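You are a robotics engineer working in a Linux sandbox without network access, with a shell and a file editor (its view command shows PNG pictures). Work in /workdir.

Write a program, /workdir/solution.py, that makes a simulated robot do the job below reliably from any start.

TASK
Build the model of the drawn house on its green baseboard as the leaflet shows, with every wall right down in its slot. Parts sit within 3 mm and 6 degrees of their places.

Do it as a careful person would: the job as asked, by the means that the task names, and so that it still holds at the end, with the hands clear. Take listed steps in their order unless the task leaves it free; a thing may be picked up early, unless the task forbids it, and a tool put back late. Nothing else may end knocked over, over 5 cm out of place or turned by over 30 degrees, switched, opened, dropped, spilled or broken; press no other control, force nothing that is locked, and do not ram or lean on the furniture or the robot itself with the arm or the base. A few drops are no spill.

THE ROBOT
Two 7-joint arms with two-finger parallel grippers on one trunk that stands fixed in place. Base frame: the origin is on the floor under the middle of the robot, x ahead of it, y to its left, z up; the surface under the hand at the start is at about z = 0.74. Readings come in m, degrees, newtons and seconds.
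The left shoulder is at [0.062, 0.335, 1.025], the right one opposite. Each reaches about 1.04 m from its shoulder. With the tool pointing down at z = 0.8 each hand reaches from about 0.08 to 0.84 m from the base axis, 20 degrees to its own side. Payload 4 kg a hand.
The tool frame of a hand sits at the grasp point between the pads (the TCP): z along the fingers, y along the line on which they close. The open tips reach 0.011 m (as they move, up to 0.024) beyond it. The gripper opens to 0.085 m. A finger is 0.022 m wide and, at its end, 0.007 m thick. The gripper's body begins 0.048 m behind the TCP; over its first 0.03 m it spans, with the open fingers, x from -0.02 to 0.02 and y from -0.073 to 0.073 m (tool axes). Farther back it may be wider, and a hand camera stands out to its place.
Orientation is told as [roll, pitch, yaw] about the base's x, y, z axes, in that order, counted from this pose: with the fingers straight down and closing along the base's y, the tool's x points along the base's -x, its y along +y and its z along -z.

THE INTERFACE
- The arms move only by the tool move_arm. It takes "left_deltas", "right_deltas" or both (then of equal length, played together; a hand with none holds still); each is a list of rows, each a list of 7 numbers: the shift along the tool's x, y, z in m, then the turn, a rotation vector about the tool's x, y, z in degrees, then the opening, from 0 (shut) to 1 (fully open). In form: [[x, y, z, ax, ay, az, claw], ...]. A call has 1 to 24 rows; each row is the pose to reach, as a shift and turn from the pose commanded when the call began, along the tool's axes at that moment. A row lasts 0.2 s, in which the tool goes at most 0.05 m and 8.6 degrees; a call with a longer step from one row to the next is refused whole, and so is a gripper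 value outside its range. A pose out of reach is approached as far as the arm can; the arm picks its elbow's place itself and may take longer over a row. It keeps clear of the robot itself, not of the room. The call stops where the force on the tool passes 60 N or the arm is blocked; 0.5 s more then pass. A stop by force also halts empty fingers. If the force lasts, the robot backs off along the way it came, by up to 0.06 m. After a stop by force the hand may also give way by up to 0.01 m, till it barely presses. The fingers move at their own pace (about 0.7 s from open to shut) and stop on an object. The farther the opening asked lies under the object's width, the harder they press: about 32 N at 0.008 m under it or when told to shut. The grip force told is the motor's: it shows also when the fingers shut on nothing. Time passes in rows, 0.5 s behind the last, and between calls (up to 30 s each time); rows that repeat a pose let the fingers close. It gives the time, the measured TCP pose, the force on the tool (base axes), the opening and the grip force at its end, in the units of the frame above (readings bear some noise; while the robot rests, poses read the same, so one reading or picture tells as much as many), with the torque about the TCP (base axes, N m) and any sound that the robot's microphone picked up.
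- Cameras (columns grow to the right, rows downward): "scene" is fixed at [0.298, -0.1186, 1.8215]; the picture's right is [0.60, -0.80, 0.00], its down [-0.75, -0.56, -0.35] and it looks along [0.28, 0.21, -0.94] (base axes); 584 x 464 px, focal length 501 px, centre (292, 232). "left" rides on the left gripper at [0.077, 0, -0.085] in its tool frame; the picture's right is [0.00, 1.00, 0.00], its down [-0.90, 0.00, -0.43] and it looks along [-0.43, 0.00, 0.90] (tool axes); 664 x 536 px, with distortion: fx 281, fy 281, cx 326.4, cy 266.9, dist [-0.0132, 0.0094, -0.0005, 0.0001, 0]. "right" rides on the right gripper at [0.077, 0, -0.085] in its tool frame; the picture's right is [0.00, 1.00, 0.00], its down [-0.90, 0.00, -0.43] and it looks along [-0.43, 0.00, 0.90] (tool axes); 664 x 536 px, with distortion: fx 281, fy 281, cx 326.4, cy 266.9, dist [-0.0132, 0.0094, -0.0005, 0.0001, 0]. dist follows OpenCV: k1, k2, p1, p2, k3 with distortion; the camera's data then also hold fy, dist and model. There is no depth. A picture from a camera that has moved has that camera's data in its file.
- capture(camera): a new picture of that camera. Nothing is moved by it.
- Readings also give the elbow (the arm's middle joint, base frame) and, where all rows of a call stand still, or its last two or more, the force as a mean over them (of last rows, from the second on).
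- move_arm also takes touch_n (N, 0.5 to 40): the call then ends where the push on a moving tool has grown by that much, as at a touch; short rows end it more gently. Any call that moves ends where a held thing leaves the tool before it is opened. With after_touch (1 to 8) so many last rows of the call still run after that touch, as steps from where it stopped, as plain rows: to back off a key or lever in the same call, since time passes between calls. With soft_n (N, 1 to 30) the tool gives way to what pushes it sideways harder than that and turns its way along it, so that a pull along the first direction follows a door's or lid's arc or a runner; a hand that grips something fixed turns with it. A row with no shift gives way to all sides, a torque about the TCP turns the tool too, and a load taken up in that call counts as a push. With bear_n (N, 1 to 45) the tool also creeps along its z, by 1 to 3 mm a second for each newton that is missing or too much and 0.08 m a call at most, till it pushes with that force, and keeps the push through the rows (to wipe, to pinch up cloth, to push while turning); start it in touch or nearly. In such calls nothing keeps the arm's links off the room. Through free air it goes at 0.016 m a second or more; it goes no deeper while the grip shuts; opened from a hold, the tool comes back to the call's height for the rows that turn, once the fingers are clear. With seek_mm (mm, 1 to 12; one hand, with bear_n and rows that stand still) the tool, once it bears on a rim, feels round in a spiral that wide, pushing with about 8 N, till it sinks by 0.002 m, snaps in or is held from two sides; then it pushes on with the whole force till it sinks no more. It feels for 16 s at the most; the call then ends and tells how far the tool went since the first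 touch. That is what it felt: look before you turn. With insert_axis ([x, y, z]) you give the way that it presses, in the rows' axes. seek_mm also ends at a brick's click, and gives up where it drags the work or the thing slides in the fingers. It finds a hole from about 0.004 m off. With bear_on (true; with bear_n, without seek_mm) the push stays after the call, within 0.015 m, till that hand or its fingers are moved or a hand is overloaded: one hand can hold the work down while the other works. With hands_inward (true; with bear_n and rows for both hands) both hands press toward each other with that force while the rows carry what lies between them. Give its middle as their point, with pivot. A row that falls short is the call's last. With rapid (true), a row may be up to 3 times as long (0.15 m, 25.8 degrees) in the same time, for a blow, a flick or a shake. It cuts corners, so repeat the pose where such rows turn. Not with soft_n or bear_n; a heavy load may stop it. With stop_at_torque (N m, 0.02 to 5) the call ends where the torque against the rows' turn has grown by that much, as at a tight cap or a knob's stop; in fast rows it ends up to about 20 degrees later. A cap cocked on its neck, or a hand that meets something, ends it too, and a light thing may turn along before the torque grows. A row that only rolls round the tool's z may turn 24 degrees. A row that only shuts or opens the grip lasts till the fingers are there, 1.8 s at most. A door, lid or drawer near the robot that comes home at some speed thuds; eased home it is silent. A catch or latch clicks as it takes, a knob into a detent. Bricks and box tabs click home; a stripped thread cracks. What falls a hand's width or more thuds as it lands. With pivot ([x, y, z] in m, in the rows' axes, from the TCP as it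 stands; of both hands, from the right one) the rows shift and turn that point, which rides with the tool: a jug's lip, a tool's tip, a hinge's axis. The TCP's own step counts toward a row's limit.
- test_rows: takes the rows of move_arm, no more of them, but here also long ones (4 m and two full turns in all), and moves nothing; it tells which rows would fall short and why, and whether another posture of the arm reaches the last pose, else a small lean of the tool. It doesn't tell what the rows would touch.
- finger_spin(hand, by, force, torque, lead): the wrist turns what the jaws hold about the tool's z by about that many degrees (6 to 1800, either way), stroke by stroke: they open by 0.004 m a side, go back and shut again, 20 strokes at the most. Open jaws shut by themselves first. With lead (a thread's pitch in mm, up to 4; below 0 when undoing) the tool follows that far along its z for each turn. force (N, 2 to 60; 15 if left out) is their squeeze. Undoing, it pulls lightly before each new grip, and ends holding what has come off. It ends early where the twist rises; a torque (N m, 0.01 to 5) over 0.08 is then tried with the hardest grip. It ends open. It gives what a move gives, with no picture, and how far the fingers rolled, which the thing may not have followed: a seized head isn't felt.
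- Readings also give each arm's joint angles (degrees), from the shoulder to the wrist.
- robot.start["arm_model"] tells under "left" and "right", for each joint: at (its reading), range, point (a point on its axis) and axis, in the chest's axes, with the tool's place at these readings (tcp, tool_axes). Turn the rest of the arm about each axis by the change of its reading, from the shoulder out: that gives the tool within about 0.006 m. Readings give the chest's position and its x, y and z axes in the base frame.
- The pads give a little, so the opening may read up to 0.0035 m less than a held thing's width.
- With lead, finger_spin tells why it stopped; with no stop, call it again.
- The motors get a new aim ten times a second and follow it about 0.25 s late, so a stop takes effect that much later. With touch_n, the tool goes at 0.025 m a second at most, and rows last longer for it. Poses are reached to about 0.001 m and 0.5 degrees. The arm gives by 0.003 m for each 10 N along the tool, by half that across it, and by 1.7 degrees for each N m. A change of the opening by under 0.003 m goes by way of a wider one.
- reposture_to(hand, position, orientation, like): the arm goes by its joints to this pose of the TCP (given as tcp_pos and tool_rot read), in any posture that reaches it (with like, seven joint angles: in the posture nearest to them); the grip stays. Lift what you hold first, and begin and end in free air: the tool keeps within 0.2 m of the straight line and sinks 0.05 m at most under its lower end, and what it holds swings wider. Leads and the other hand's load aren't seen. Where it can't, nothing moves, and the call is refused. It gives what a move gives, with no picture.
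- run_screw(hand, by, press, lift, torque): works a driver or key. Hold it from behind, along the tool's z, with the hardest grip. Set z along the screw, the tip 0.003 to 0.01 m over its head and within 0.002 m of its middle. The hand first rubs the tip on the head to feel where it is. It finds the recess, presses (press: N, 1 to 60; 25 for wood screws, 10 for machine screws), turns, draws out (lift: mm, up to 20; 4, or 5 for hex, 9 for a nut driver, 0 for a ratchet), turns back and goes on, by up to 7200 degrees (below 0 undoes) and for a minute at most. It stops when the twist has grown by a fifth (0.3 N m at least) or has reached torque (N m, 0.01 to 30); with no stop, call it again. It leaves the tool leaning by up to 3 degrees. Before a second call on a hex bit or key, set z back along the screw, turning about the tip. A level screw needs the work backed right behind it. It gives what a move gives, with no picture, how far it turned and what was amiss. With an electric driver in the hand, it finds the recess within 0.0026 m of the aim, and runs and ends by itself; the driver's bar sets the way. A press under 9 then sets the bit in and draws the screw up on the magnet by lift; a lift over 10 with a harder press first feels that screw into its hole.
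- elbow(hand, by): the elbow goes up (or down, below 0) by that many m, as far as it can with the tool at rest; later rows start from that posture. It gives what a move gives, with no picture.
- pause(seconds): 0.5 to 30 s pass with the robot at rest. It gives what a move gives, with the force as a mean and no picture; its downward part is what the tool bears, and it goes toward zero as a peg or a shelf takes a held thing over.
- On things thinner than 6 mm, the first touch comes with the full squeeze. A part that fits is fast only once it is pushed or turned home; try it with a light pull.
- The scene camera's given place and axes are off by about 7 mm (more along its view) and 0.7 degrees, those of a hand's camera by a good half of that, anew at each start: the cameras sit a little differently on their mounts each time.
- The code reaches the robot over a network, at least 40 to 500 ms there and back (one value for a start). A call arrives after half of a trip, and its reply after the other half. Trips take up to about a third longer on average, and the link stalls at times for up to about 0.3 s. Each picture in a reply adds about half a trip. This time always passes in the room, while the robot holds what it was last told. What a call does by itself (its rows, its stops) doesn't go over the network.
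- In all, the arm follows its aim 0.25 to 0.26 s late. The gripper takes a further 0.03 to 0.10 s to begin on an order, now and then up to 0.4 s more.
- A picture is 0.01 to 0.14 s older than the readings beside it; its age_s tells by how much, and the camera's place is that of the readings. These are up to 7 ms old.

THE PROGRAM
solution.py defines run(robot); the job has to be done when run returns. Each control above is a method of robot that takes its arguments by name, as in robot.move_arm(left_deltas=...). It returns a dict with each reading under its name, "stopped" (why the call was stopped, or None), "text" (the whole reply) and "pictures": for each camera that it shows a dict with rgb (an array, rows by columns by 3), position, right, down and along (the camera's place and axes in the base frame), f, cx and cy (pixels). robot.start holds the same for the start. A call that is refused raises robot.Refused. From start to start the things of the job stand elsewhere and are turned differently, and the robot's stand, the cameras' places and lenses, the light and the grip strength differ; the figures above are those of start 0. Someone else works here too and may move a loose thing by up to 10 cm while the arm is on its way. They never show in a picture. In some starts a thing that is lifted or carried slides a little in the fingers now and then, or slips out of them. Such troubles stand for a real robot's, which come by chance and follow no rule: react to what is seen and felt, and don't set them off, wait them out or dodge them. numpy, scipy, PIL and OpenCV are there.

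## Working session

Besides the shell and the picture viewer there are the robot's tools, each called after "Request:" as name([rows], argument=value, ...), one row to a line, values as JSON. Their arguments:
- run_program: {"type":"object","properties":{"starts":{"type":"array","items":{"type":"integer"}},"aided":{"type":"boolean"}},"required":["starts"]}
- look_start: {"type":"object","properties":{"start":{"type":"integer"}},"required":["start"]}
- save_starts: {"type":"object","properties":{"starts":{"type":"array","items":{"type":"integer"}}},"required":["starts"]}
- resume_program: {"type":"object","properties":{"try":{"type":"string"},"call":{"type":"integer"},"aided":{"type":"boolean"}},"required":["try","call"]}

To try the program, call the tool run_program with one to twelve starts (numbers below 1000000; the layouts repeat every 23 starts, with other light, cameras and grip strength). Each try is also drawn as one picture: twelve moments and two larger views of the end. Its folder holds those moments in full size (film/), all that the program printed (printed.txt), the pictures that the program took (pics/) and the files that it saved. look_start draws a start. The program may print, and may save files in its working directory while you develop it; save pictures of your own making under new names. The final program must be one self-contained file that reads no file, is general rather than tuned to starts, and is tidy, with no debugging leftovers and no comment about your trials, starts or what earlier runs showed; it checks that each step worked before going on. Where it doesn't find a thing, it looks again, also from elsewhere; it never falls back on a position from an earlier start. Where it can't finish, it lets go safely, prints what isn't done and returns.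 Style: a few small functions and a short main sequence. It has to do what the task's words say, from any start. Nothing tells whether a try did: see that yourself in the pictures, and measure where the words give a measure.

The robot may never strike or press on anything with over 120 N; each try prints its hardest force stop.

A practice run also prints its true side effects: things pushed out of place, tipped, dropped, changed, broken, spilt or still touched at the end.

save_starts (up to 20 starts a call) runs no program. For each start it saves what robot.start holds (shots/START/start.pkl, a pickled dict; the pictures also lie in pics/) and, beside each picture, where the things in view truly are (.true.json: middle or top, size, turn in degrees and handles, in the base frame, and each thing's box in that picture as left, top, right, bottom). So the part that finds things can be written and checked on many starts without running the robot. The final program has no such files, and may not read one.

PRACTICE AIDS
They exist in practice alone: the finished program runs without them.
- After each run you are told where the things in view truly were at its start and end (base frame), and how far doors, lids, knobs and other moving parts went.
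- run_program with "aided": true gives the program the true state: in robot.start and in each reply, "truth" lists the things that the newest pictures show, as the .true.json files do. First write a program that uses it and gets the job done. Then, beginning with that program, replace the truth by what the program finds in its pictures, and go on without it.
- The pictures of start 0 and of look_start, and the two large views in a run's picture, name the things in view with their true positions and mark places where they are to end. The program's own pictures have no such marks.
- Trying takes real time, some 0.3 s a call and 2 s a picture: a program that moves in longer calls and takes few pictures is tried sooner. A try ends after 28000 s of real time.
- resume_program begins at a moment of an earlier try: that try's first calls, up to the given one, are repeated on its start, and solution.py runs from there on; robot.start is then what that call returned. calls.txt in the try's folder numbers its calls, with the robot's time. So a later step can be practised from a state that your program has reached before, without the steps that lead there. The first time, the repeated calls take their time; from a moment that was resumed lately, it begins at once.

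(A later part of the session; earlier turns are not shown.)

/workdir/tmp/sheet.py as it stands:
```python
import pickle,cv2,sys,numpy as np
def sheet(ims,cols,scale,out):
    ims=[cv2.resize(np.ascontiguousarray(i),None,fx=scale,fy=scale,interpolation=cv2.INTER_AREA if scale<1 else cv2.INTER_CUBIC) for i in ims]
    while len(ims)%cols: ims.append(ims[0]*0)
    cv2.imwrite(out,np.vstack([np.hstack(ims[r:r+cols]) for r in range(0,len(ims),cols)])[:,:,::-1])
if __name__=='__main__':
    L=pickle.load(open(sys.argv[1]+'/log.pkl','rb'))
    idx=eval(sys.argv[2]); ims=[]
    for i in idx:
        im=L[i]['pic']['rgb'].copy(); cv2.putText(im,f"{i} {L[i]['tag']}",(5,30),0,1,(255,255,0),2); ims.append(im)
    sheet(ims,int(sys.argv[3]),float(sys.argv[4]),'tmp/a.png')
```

View /workdir/tmp/m0.png

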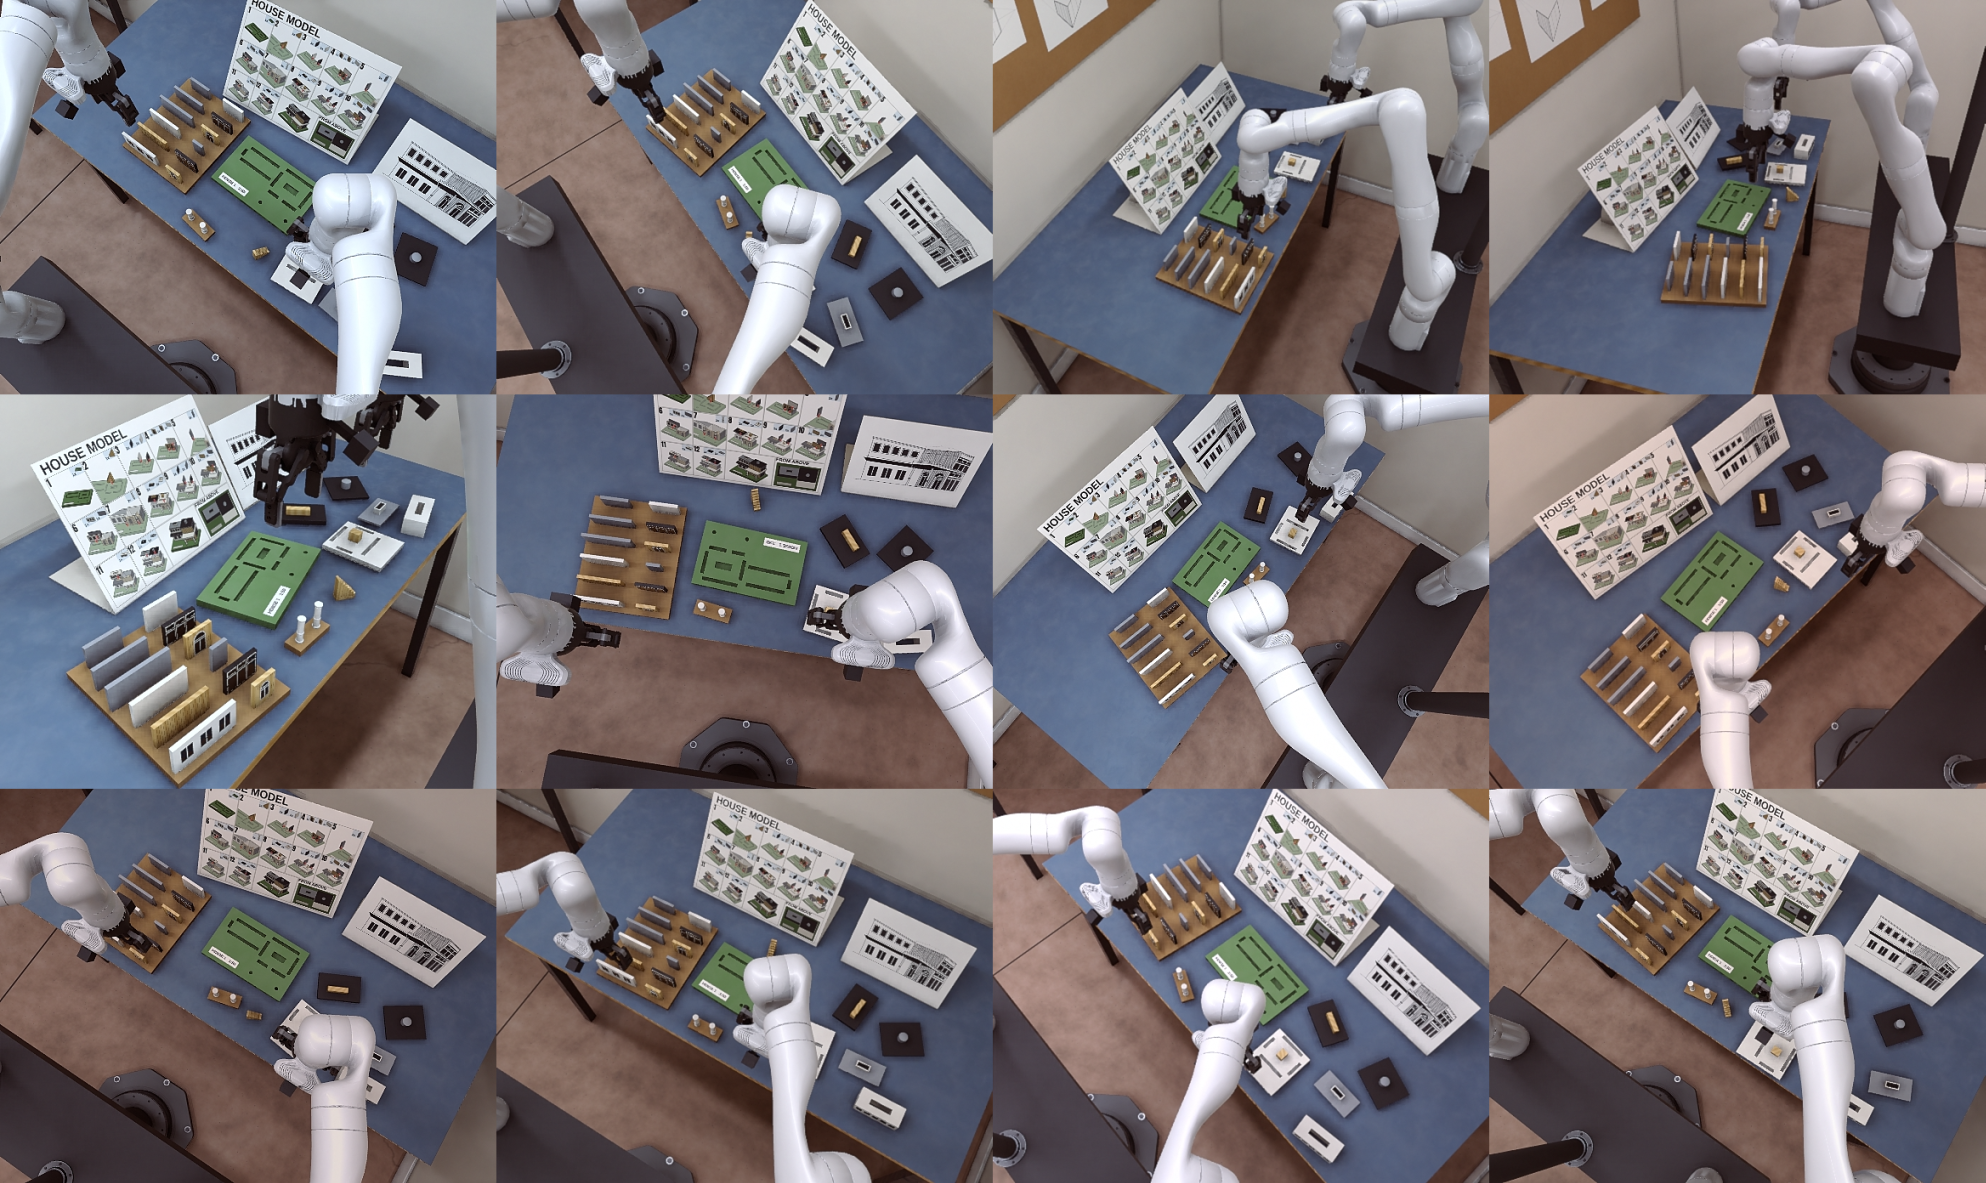

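View /workdir/tmp/m1.png

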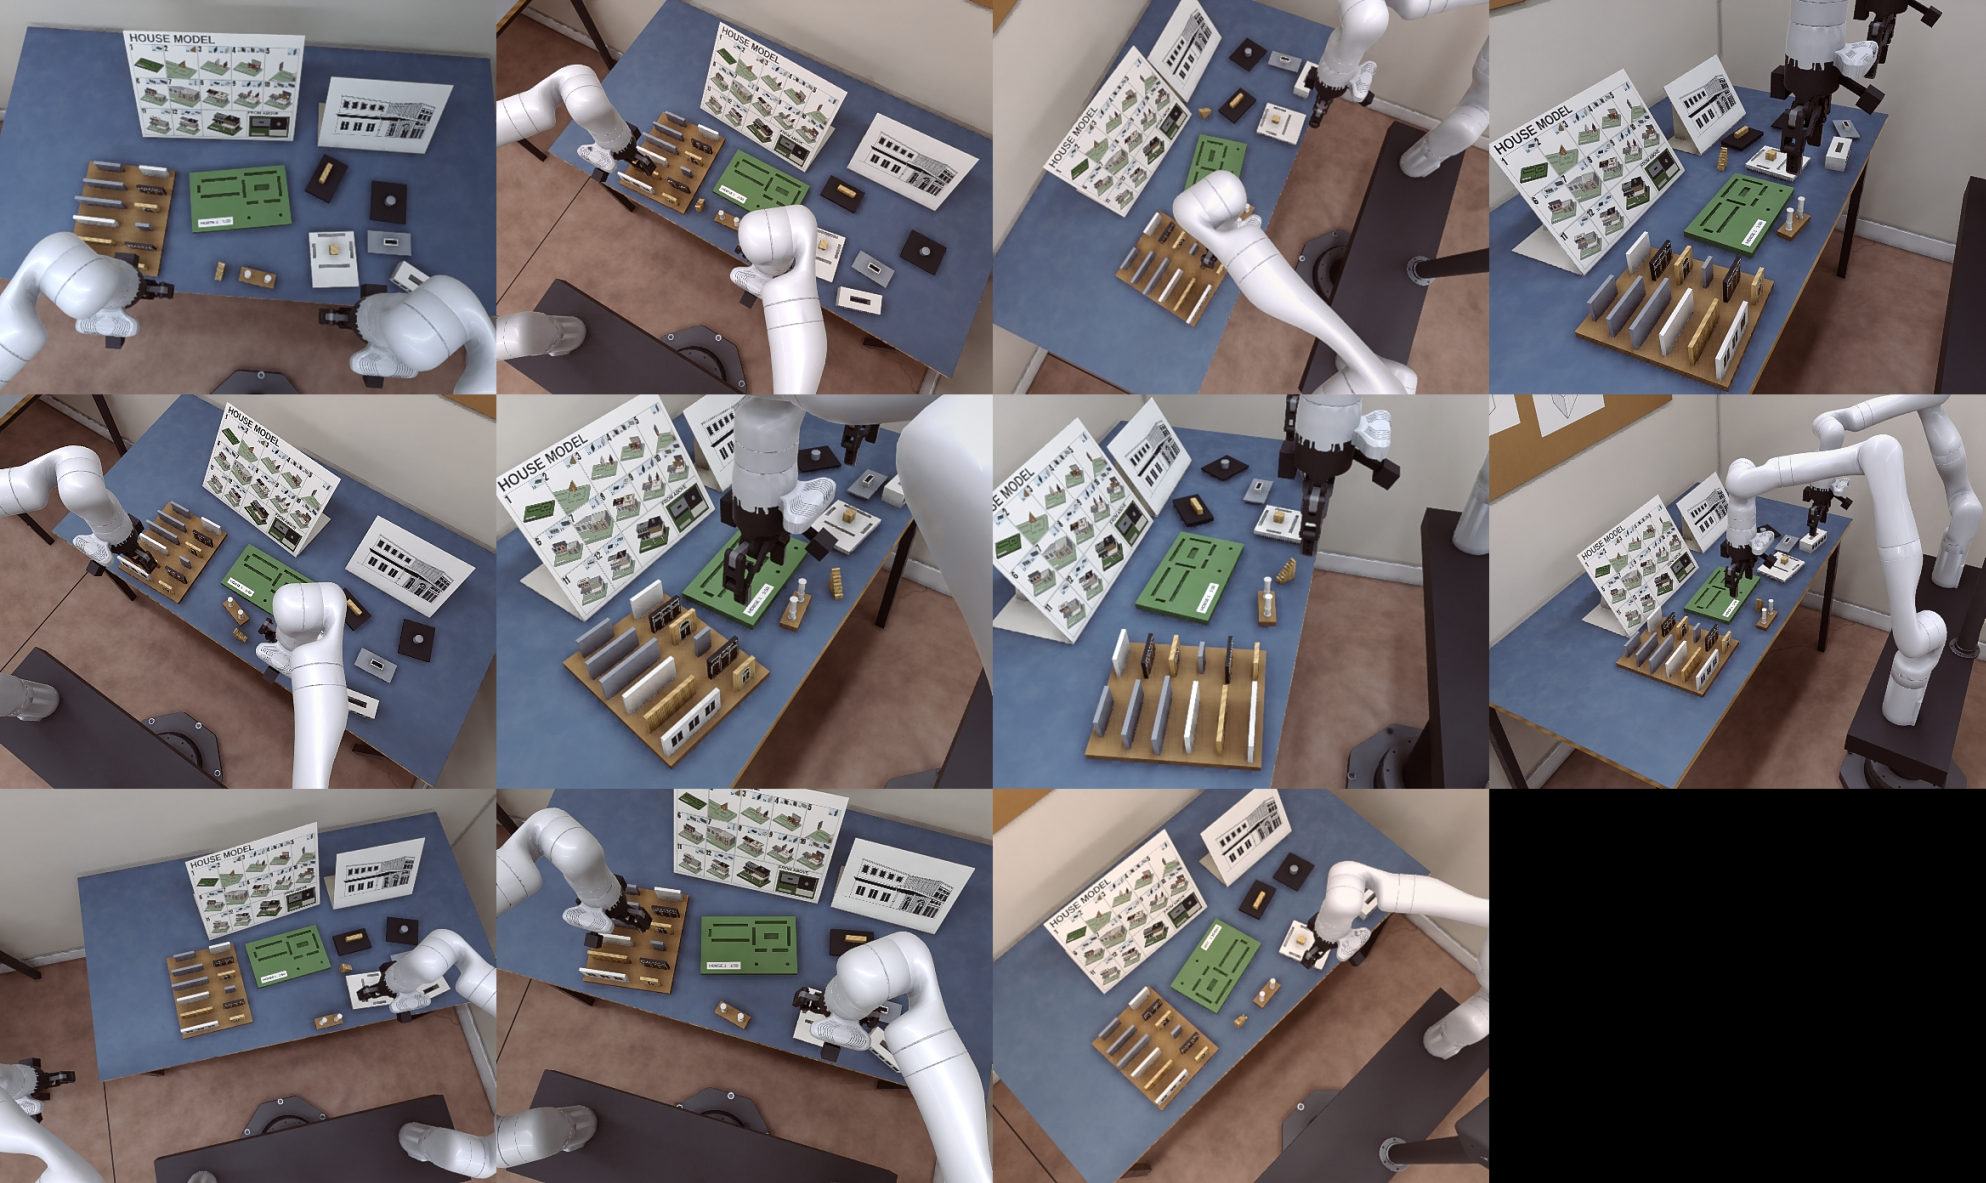

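```bash
cd /workdir && cat > tmp/truth.py <<'E'
import json,glob,numpy as np
def truth(s):
    out={}
    for f in sorted(glob.glob(f'/workdir/shots/{s}/pics/*.true.json')):
        for t in json.load(open(f))['things']:
            c=np.array(t['centre'])*1e3; n=t['name']
            if n=='porch column':
                out.setdefault(n,[])
                if not any(np.linalg.norm(c[:2]-o[:2])<5 for o in out[n]): out[n].append(np.r_[c[:2],t.get('yaw',0)])
            else: out[n]=np.r_[c[:2],t.get('yaw',0)]
    return out
if __name__=='__main__':
    np.set_printoptions(suppress=True,precision=0)
    for s in range(23):
        t=truth(s); b=t['model baseboard'].copy()
        if s in(5,22): b[2]+=180
        a=np.radians(b[2]); R=np.array([[np.cos(a),-np.sin(a)],[np.sin(a),np.cos(a)]])
        def off(p,d): # distance of each shoulder from the wall plane
            P=b[:2]+R@p; n=R@[-d[1],d[0]]; return [int(abs((P-S)@n)) for S in ((60,330),(60,-330))]
        def roff(n):
            w=t[n]; a=np.radians(w[2]); return [int(abs((w[:2]-S)@[-np.sin(a),np.cos(a)])) for S in ((60,330),(60,-330))]
        print(s,'board',b,'back',off([62,64],[1,0]),'front',off([62,-16],[1,0]),'| rack',t['long upper wall'],roff('long upper wall'),roff('short upper wall'),'stairs',t.get('model staircase'),'col',np.mean(t['porch column'],0)[:2])
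E
python tmp/truth.py
```

```text
0 board [678. 118. -91.] back [685, 674] front [605, 594] | rack [739. 444. -91.] [676, 665] [726, 715] stairs [514.  15. 157.] col [474. 191.]
1 board [665.  50. -90.] back [669, 669] front [589, 589] | rack [699. 404. -79.] [641, 767] [691, 817] stairs [518. -46.  53.] col [520.  59.]
2 board [706.  50. -91.] back [714, 703] front [634, 623] | rack [719. 395. -91.] [657, 646] [707, 696] stairs [ 579.  -19. -144.] col [572. 116.]
3 board [604.  45. -96.] back [634, 565] front [554, 485] | rack [634. 417. -78.] [579, 716] [629, 766] stairs [431. -53.  26.] col [472.  74.]
4 board [618. -59. -77.] back [520, 668] front [440, 588] | rack [642. 297. -97.] [581, 501] [632, 551] stairs [ 457. -113.   52.] col [452.  30.]
5 board [683.  62. 266.] back [704, 658] front [624, 578] | rack [730. 410. -89.] [671, 682] [721, 732] stairs [841.  71.  20.] col [550. 135.]
6 board [665.   0. -90.] back [669, 669] front [589, 589] | rack [ 716.  329. -103.] [639, 490] [688, 540] stairs [537.  61.  -7.] col [540. -45.]
7 board [744.  91. -81.] back [702, 805] front [622, 725] | rack [725. 456. -86.] [672, 718] [722, 768] stairs [598. -34.  27.] col [524.  72.]
8 board [ 720. -113.  -90.] back [724, 724] front [644, 644] | rack [740. 262. -93.] [682, 648] [731, 697] stairs [ 566. -204.  117.] col [ 566. -108.]
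9 board [694. -52. -93.] back [717, 682] front [637, 602] | rack [737. 280. -88.] [674, 697] [724, 747] stairs [825. -59.  10.] col [531. -19.]
10 board [723. -63. -93.] back [746, 712] front [666, 632] | rack [780. 293. -97.] [719, 638] [769, 689] stairs [ 575. -138. -106.] col [546.  44.]
11 board [629. -85. -91.] back [640, 628] front [560, 548] | rack [670. 262. -97.] [613, 533] [663, 582] stairs [ 468. -114.   46.] col [466. -23.]
12 board [735. 113. -81.] back [696, 799] front [616, 719] | rack [738. 466. -92.] [672, 649] [722, 699] stairs [536. 147. -13.] col [530.  52.]
13 board [705.  63. -90.] back [709, 709] front [629, 629] | rack [723. 416. -86.] [667, 713] [717, 763] stairs [ 567.  202. -162.] col [566.  97.]
14 board [654. -31. -80.] back [586, 700] front [506, 620] | rack [722. 326. -98.] [656, 564] [705, 613] stairs [ 776. -227.   71.] col [512.  62.]
15 board [634. -54. -89.] back [631, 642] front [551, 562] | rack [682. 312. -85.] [618, 675] [667, 724] stairs [ 773. -215.  -81.] col [507. -60.]
16 board [722. -17. -89.] back [719, 731] front [639, 651] | rack [721. 363. -88.] [661, 684] [711, 734] stairs [531. -38.  93.] col [590.  19.]
17 board [650.   6. -87.] back [636, 670] front [556, 590] | rack [726. 334. -99.] [657, 553] [706, 603] stairs [474. -44. -45.] col [516.  48.]
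18 board [693. -44. -93.] back [715, 681] front [635, 601] | rack [676. 339. -81.] [609, 713] [659, 762] stairs [ 488.  -87. -134.] col [510.  16.]
19 board [716. 100. -87.] back [707, 741] front [627, 661] | rack [774. 466. -88.] [718, 741] [768, 791] stairs [576. 106.  97.] col [530. 153.]
20 board [715. -87. -86.] back [688, 734] front [608, 654] | rack [727. 255. -88.] [663, 687] [714, 737] stairs [ 629. -272.   90.] col [ 466. -167.]
21 board [629.  49. -74.] back [533, 715] front [453, 635] | rack [634. 411. -82.] [579, 671] [629, 721] stairs [ 601. -225.  108.] col [431.  38.]
22 board [685. -30. 284.] back [583, 743] front [503, 663] | rack [700. 326. -86.] [638, 684] [688, 734] stairs [507.  40.  97.] col [514. -76.]
```

```bash
cd /workdir && df -h . | tail -1; ls runs/007_start4 runs/007_start4/pics | head -20; ls runs/007_start4/pics | wc -l; du -sh runs/*; head -5 runs/007_start4/calls.txt; cat runs/007_start4/pics/$(ls runs/007_start4/pics | sed -n 9p); python - <<'E'
import pickle,cv2,glob,numpy as np
L=pickle.load(open('runs/007_start4/log.pkl','rb'))
print(len(L),[ (i,l['tag'],l['side'][0]) for i,l in enumerate(L)])
print({k:(v if k!='rgb' else v.shape) for k,v in L[0]['pic'].items()})
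print(L[0]['r']['text'])
for f in sorted(glob.glob('runs/007_start4/pics/*.png'))[:6]:
    im=cv2.imread(f)[:,:,::-1]
    if im.shape==L[0]['pic']['rgb'].shape: print(f,np.abs(im.astype(int)-L[0]['pic']['rgb']).max())
E
grep -h -o "\[['\"].*" runs/00[4567]*/printed.txt | sed 's/[-0-9.]\+/N/g' | sort | uniq -c | sort -rn | head -20
```

```text
/dev/vda        252G  1.8G   80G   3% /
runs/007_start4:
calls.txt
film
film.png
log.pkl
pics
printed.txt
solution.py

runs/007_start4/pics:
000_left.json
000_left.png
000_right.json
000_right.png
000_scene.json
000_scene.png
011_left.json
011_left.png
016_left.json
016_left.png
142
1.3M	runs/002_start1
26M	runs/004_start0
60M	runs/005_start4
69M	runs/006_start4
104M	runs/007_start4
1 3.1 s move_arm
2 6.5 s move_arm
3 9.7 s move_arm
4 12.5 s move_arm
5 15.9 s move_arm
{"position": [0.4331, 0.2466, 0.8964], "right": [-0.9927, 0.1208, -0.002], "down": [0.1082, 0.8961, 0.4305], "along": [0.0538, 0.4271, -0.9026], "f": 281.0, "cx": 326.4, "cy": 266.9, "fy": 281.0, "dist": [-0.0132, 0.0094, -0.0005, 0.0001, 0], "model": "radial", "age_s": 0.04}68 [(0, 'ww above', 'l'), (1, 'ww grip', 'l'), (2, 'ww held', 'l'), (3, 'ww', 'r'), (4, 'ww', 'r'), (5, 'ww', 'r'), (6, 'ww later', 'l'), (7, 'tg above', 'l'), (8, 'tg grip', 'l'), (9, 'tg held', 'l'), (10, 'tg', 'r'), (11, 'tg', 'r'), (12, 'tg', 'r'), (13, 'tg later', 'l'), (14, 'col above', 'l'), (15, 'col grip', 'l'), (16, 'col held', 'l'), (17, 'col', 'r'), (18, 'col', 'r'), (19, 'col', 'r'), (20, 'col later', 'l'), (21, 'stairs above', 'l'), (22, 'stairs grip', 'l'), (23, 'stairs held', 'l'), (24, 'stairs', 'r'), (25, 'stairs', 'r'), (26, 'stairs', 'r'), (27, 'stairs later', 'l'), (28, 'roof above', 'r'), (29, 'roof grip', 'r'), (30, 'roof held', 'r'), (31, 'roof', 'l'), (32, 'roof', 'l'), (33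, 'roof', 'l'), (34, 'roof', 'l'), (35, 'roof later', 'r'), (36, 'wroof above', 'r'), (37, 'wroof grip', 'r'), (38, 'wroof held', 'r'), (39, 'wroof', 'l'), (40, 'wroof', 'l'), (41, 'wroof', 'l'), (42, 'wroof', 'l'), (43, 'wroof later', 'r'), (44, 'storey above', 'r'), (45, 'storey grip', 'r'), (46, 'storey held', 'r'), (47, 'storey', 'l'), (48, 'storey', 'l'), (49, 'storey', 'l'), (50, 'storey', 'l'), (51, 'storey later', 'r'), (52, 'wdeck above', 'r'), (53, 'wdeck grip', 'r'), (54, 'wdeck held', 'r'), (55, 'wdeck', 'l'), (56, 'wdeck', 'l'), (57, 'wdeck', 'l'), (58, 'wdeck', 'l'), (59, 'wdeck later', 'r'), (60, 'deck above', 'r'), (61, 'deck grip', 'r'), (62, 'deck held', 'r'), (63, 'deck', 'l'), (64, 'deck', 'l'), (65, 'deck', 'l'), (66, 'deck', 'l'), (67, 'deck later', 'r')]
{'position': array([0.4321, 0.2473, 0.9266]), 'right': array([-0.9927,  0.1208, -0.0013]), 'down': array([0.1084, 0.8961, 0.4305]), 'along': array([ 0.0532,  0.4272, -0.9026]), 'f': 281.0, 'cx': 326.4, 'cy': 266.9, 'fy': 281.0, 'dist': array([-0.0132,  0.0094, -0.0005,  0.0001,  0.    ]), 'model': 'radial', 'age_s': 0.045, 'rgb': (536, 664, 3)}
t: 18.9
left_tcp_pos: [0.4425, 0.3232, 0.842]
left_tool_rot: [0.0, 0.0, 83.0]
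left_ft_force: [0.2, 0.2, 0.6]
left_torque: [0.01, 0.03, 0.01]
left_finger_gap: 0.0254
left_finger_force: 0.1
left_joint angles: [-6.0, 27.4, -9.2, 115.1, 6.9, 38.0, 89.3]
left_elbow: [0.2513, 0.3565, 1.3995]
right_tcp_pos: [0.4995, -0.1201, 0.9999]
right_tool_rot: [-0.3, -64.9, 90.4]
right_ft_force: [1.2, -0.1, -0.1]
right_torque: [0.02, 0.0, -0.02]
right_finger_gap: 0.0851
right_finger_force: 0.2
right_joint angles: [-21.5, 36.6, -18.1, 104.0, -60.1, 68.2, -45.6]
right_elbow: [0.2914, -0.4255, 1.3649]
left joints allow a turn about the tool's z of: [140.0, -340.0]
chest position: [0.0002, 0.0001, 1.0248]
chest axes: [[1.0, 0.0, 0.0], [0.0, 1.0, 0.0], [0.0, 0.0, 1.0]]
runs/007_start4/pics/000_left.png 254
runs/007_start4/pics/000_right.png 255
runs/007_start4/pics/011_left.png 0
runs/007_start4/pics/016_left.png 247
runs/007_start4/pics/020_left.png 229
     81 ['stops so far: N']
      5 ['stops so far: N', "stopped in row N (right hand): the force on the tool changed by as much as was asked; the commanded pose now lies on the row's line, as far along as the tool got"]
      4 ["stopped in row N (left hand): the force on the tool changed by as much as was asked; the commanded pose now lies on the row's line, as far along as the tool got"]
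      3 ['left hand out of reach, approached as far as the arm can: row N (row N: the arm would meet the other arm; short by N m and N degrees)']
      3 ['left hand out of reach, approached as far as the arm can: row N (row N: joint N at its end (N is at the shoulder); short by N m and N degrees)']
      1 ['stops so far: N', "stopped in row N (left hand): the force on the tool changed by as much as was asked (hand on the other arm); the commanded pose now lies on the row's line, as far along as the tool got"]
      1 ['left hand out of reach, approached as far as the arm can: row N (row N: the arm would meet the other arm; short by N m and N degrees)', 'stops so far: N', 'stopped in row N (right hand): the arm was blocked (hand on the other arm); the commanded pose is now the measured one']
      1 ['Refused', 'start']
```

```bash
cd /workdir && python tmp/sheet.py runs/007_start4 "[0,2,4,11,16,18]" 3 0.95
```

```text
(no output)
```

View /workdir/tmp/a.png

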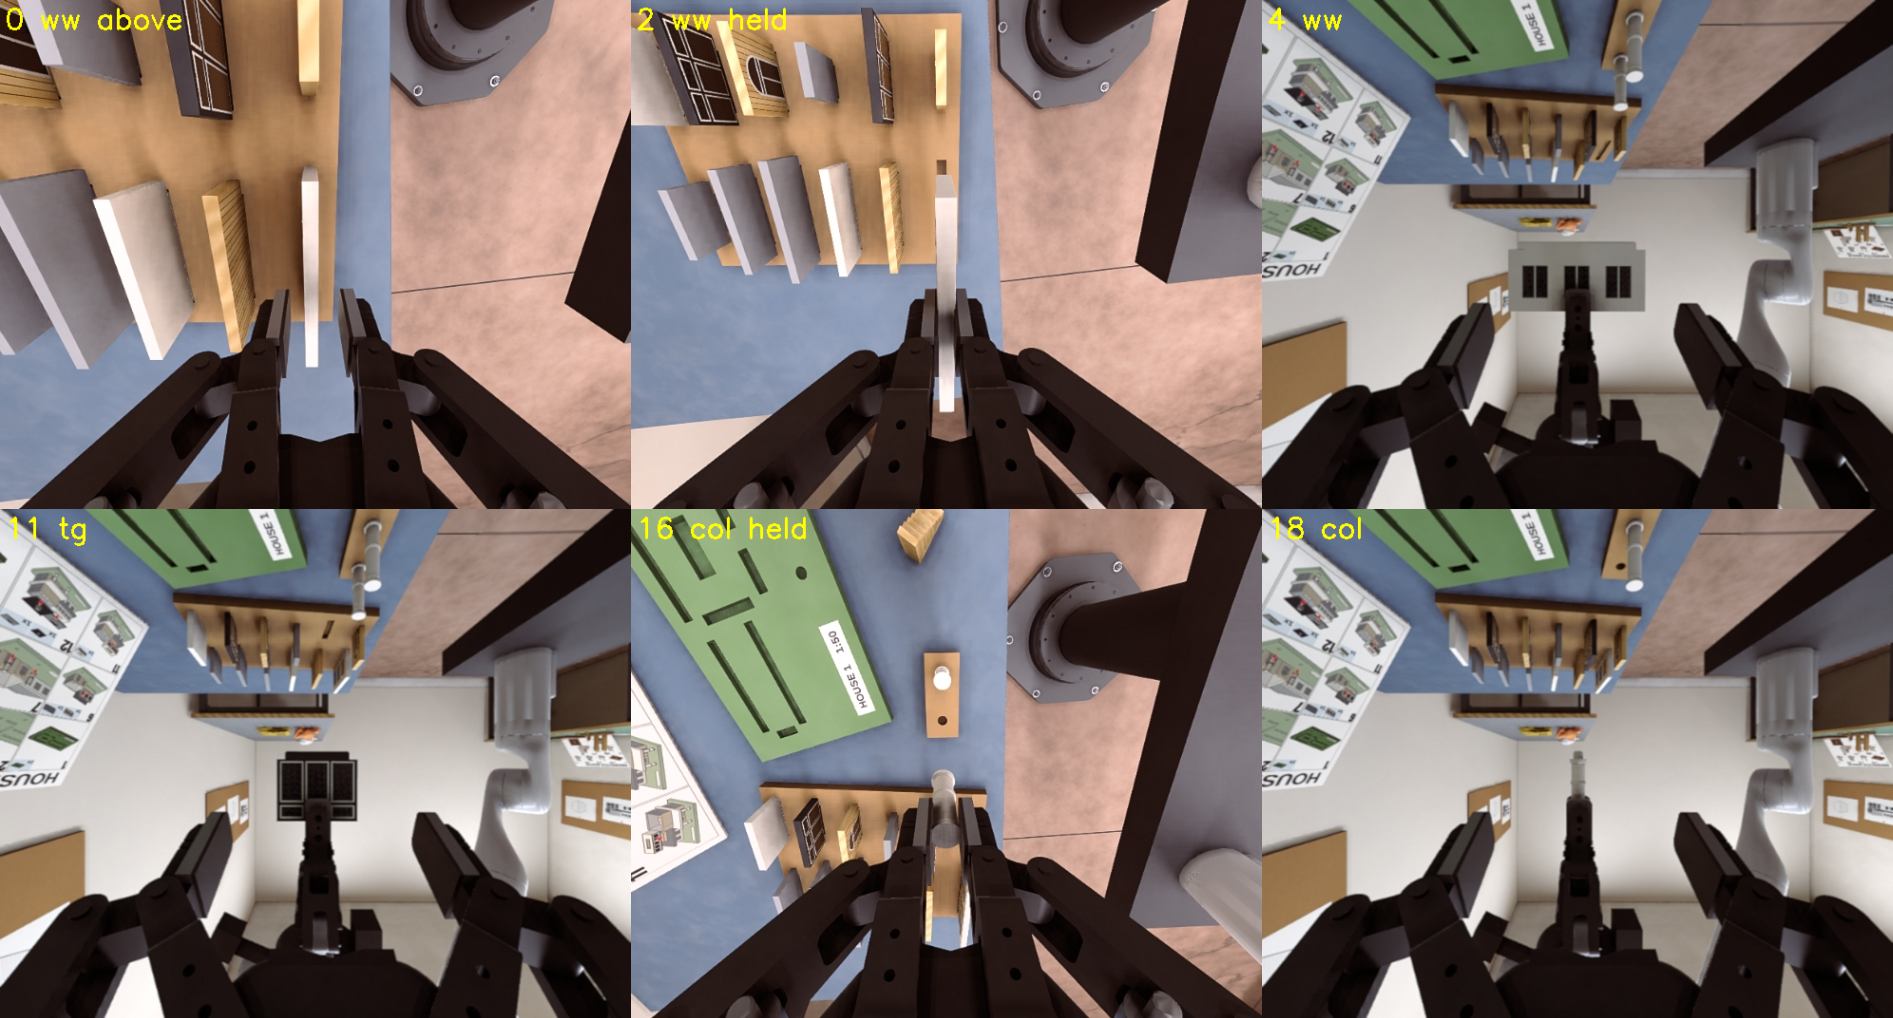

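```bash
cd /workdir && python - <<'E'
import pickle,sys
sys.path.insert(0,'tmp')
from sheet import sheet
L=pickle.load(open('runs/007_start4/log.pkl','rb'))
sheet([L[i]['pic']['rgb'][215:355,240:420] for i in (4,11,18,25,32,40,56,64)],4,2.7,'tmp/a.png')
E
```

```text
(no output)
```

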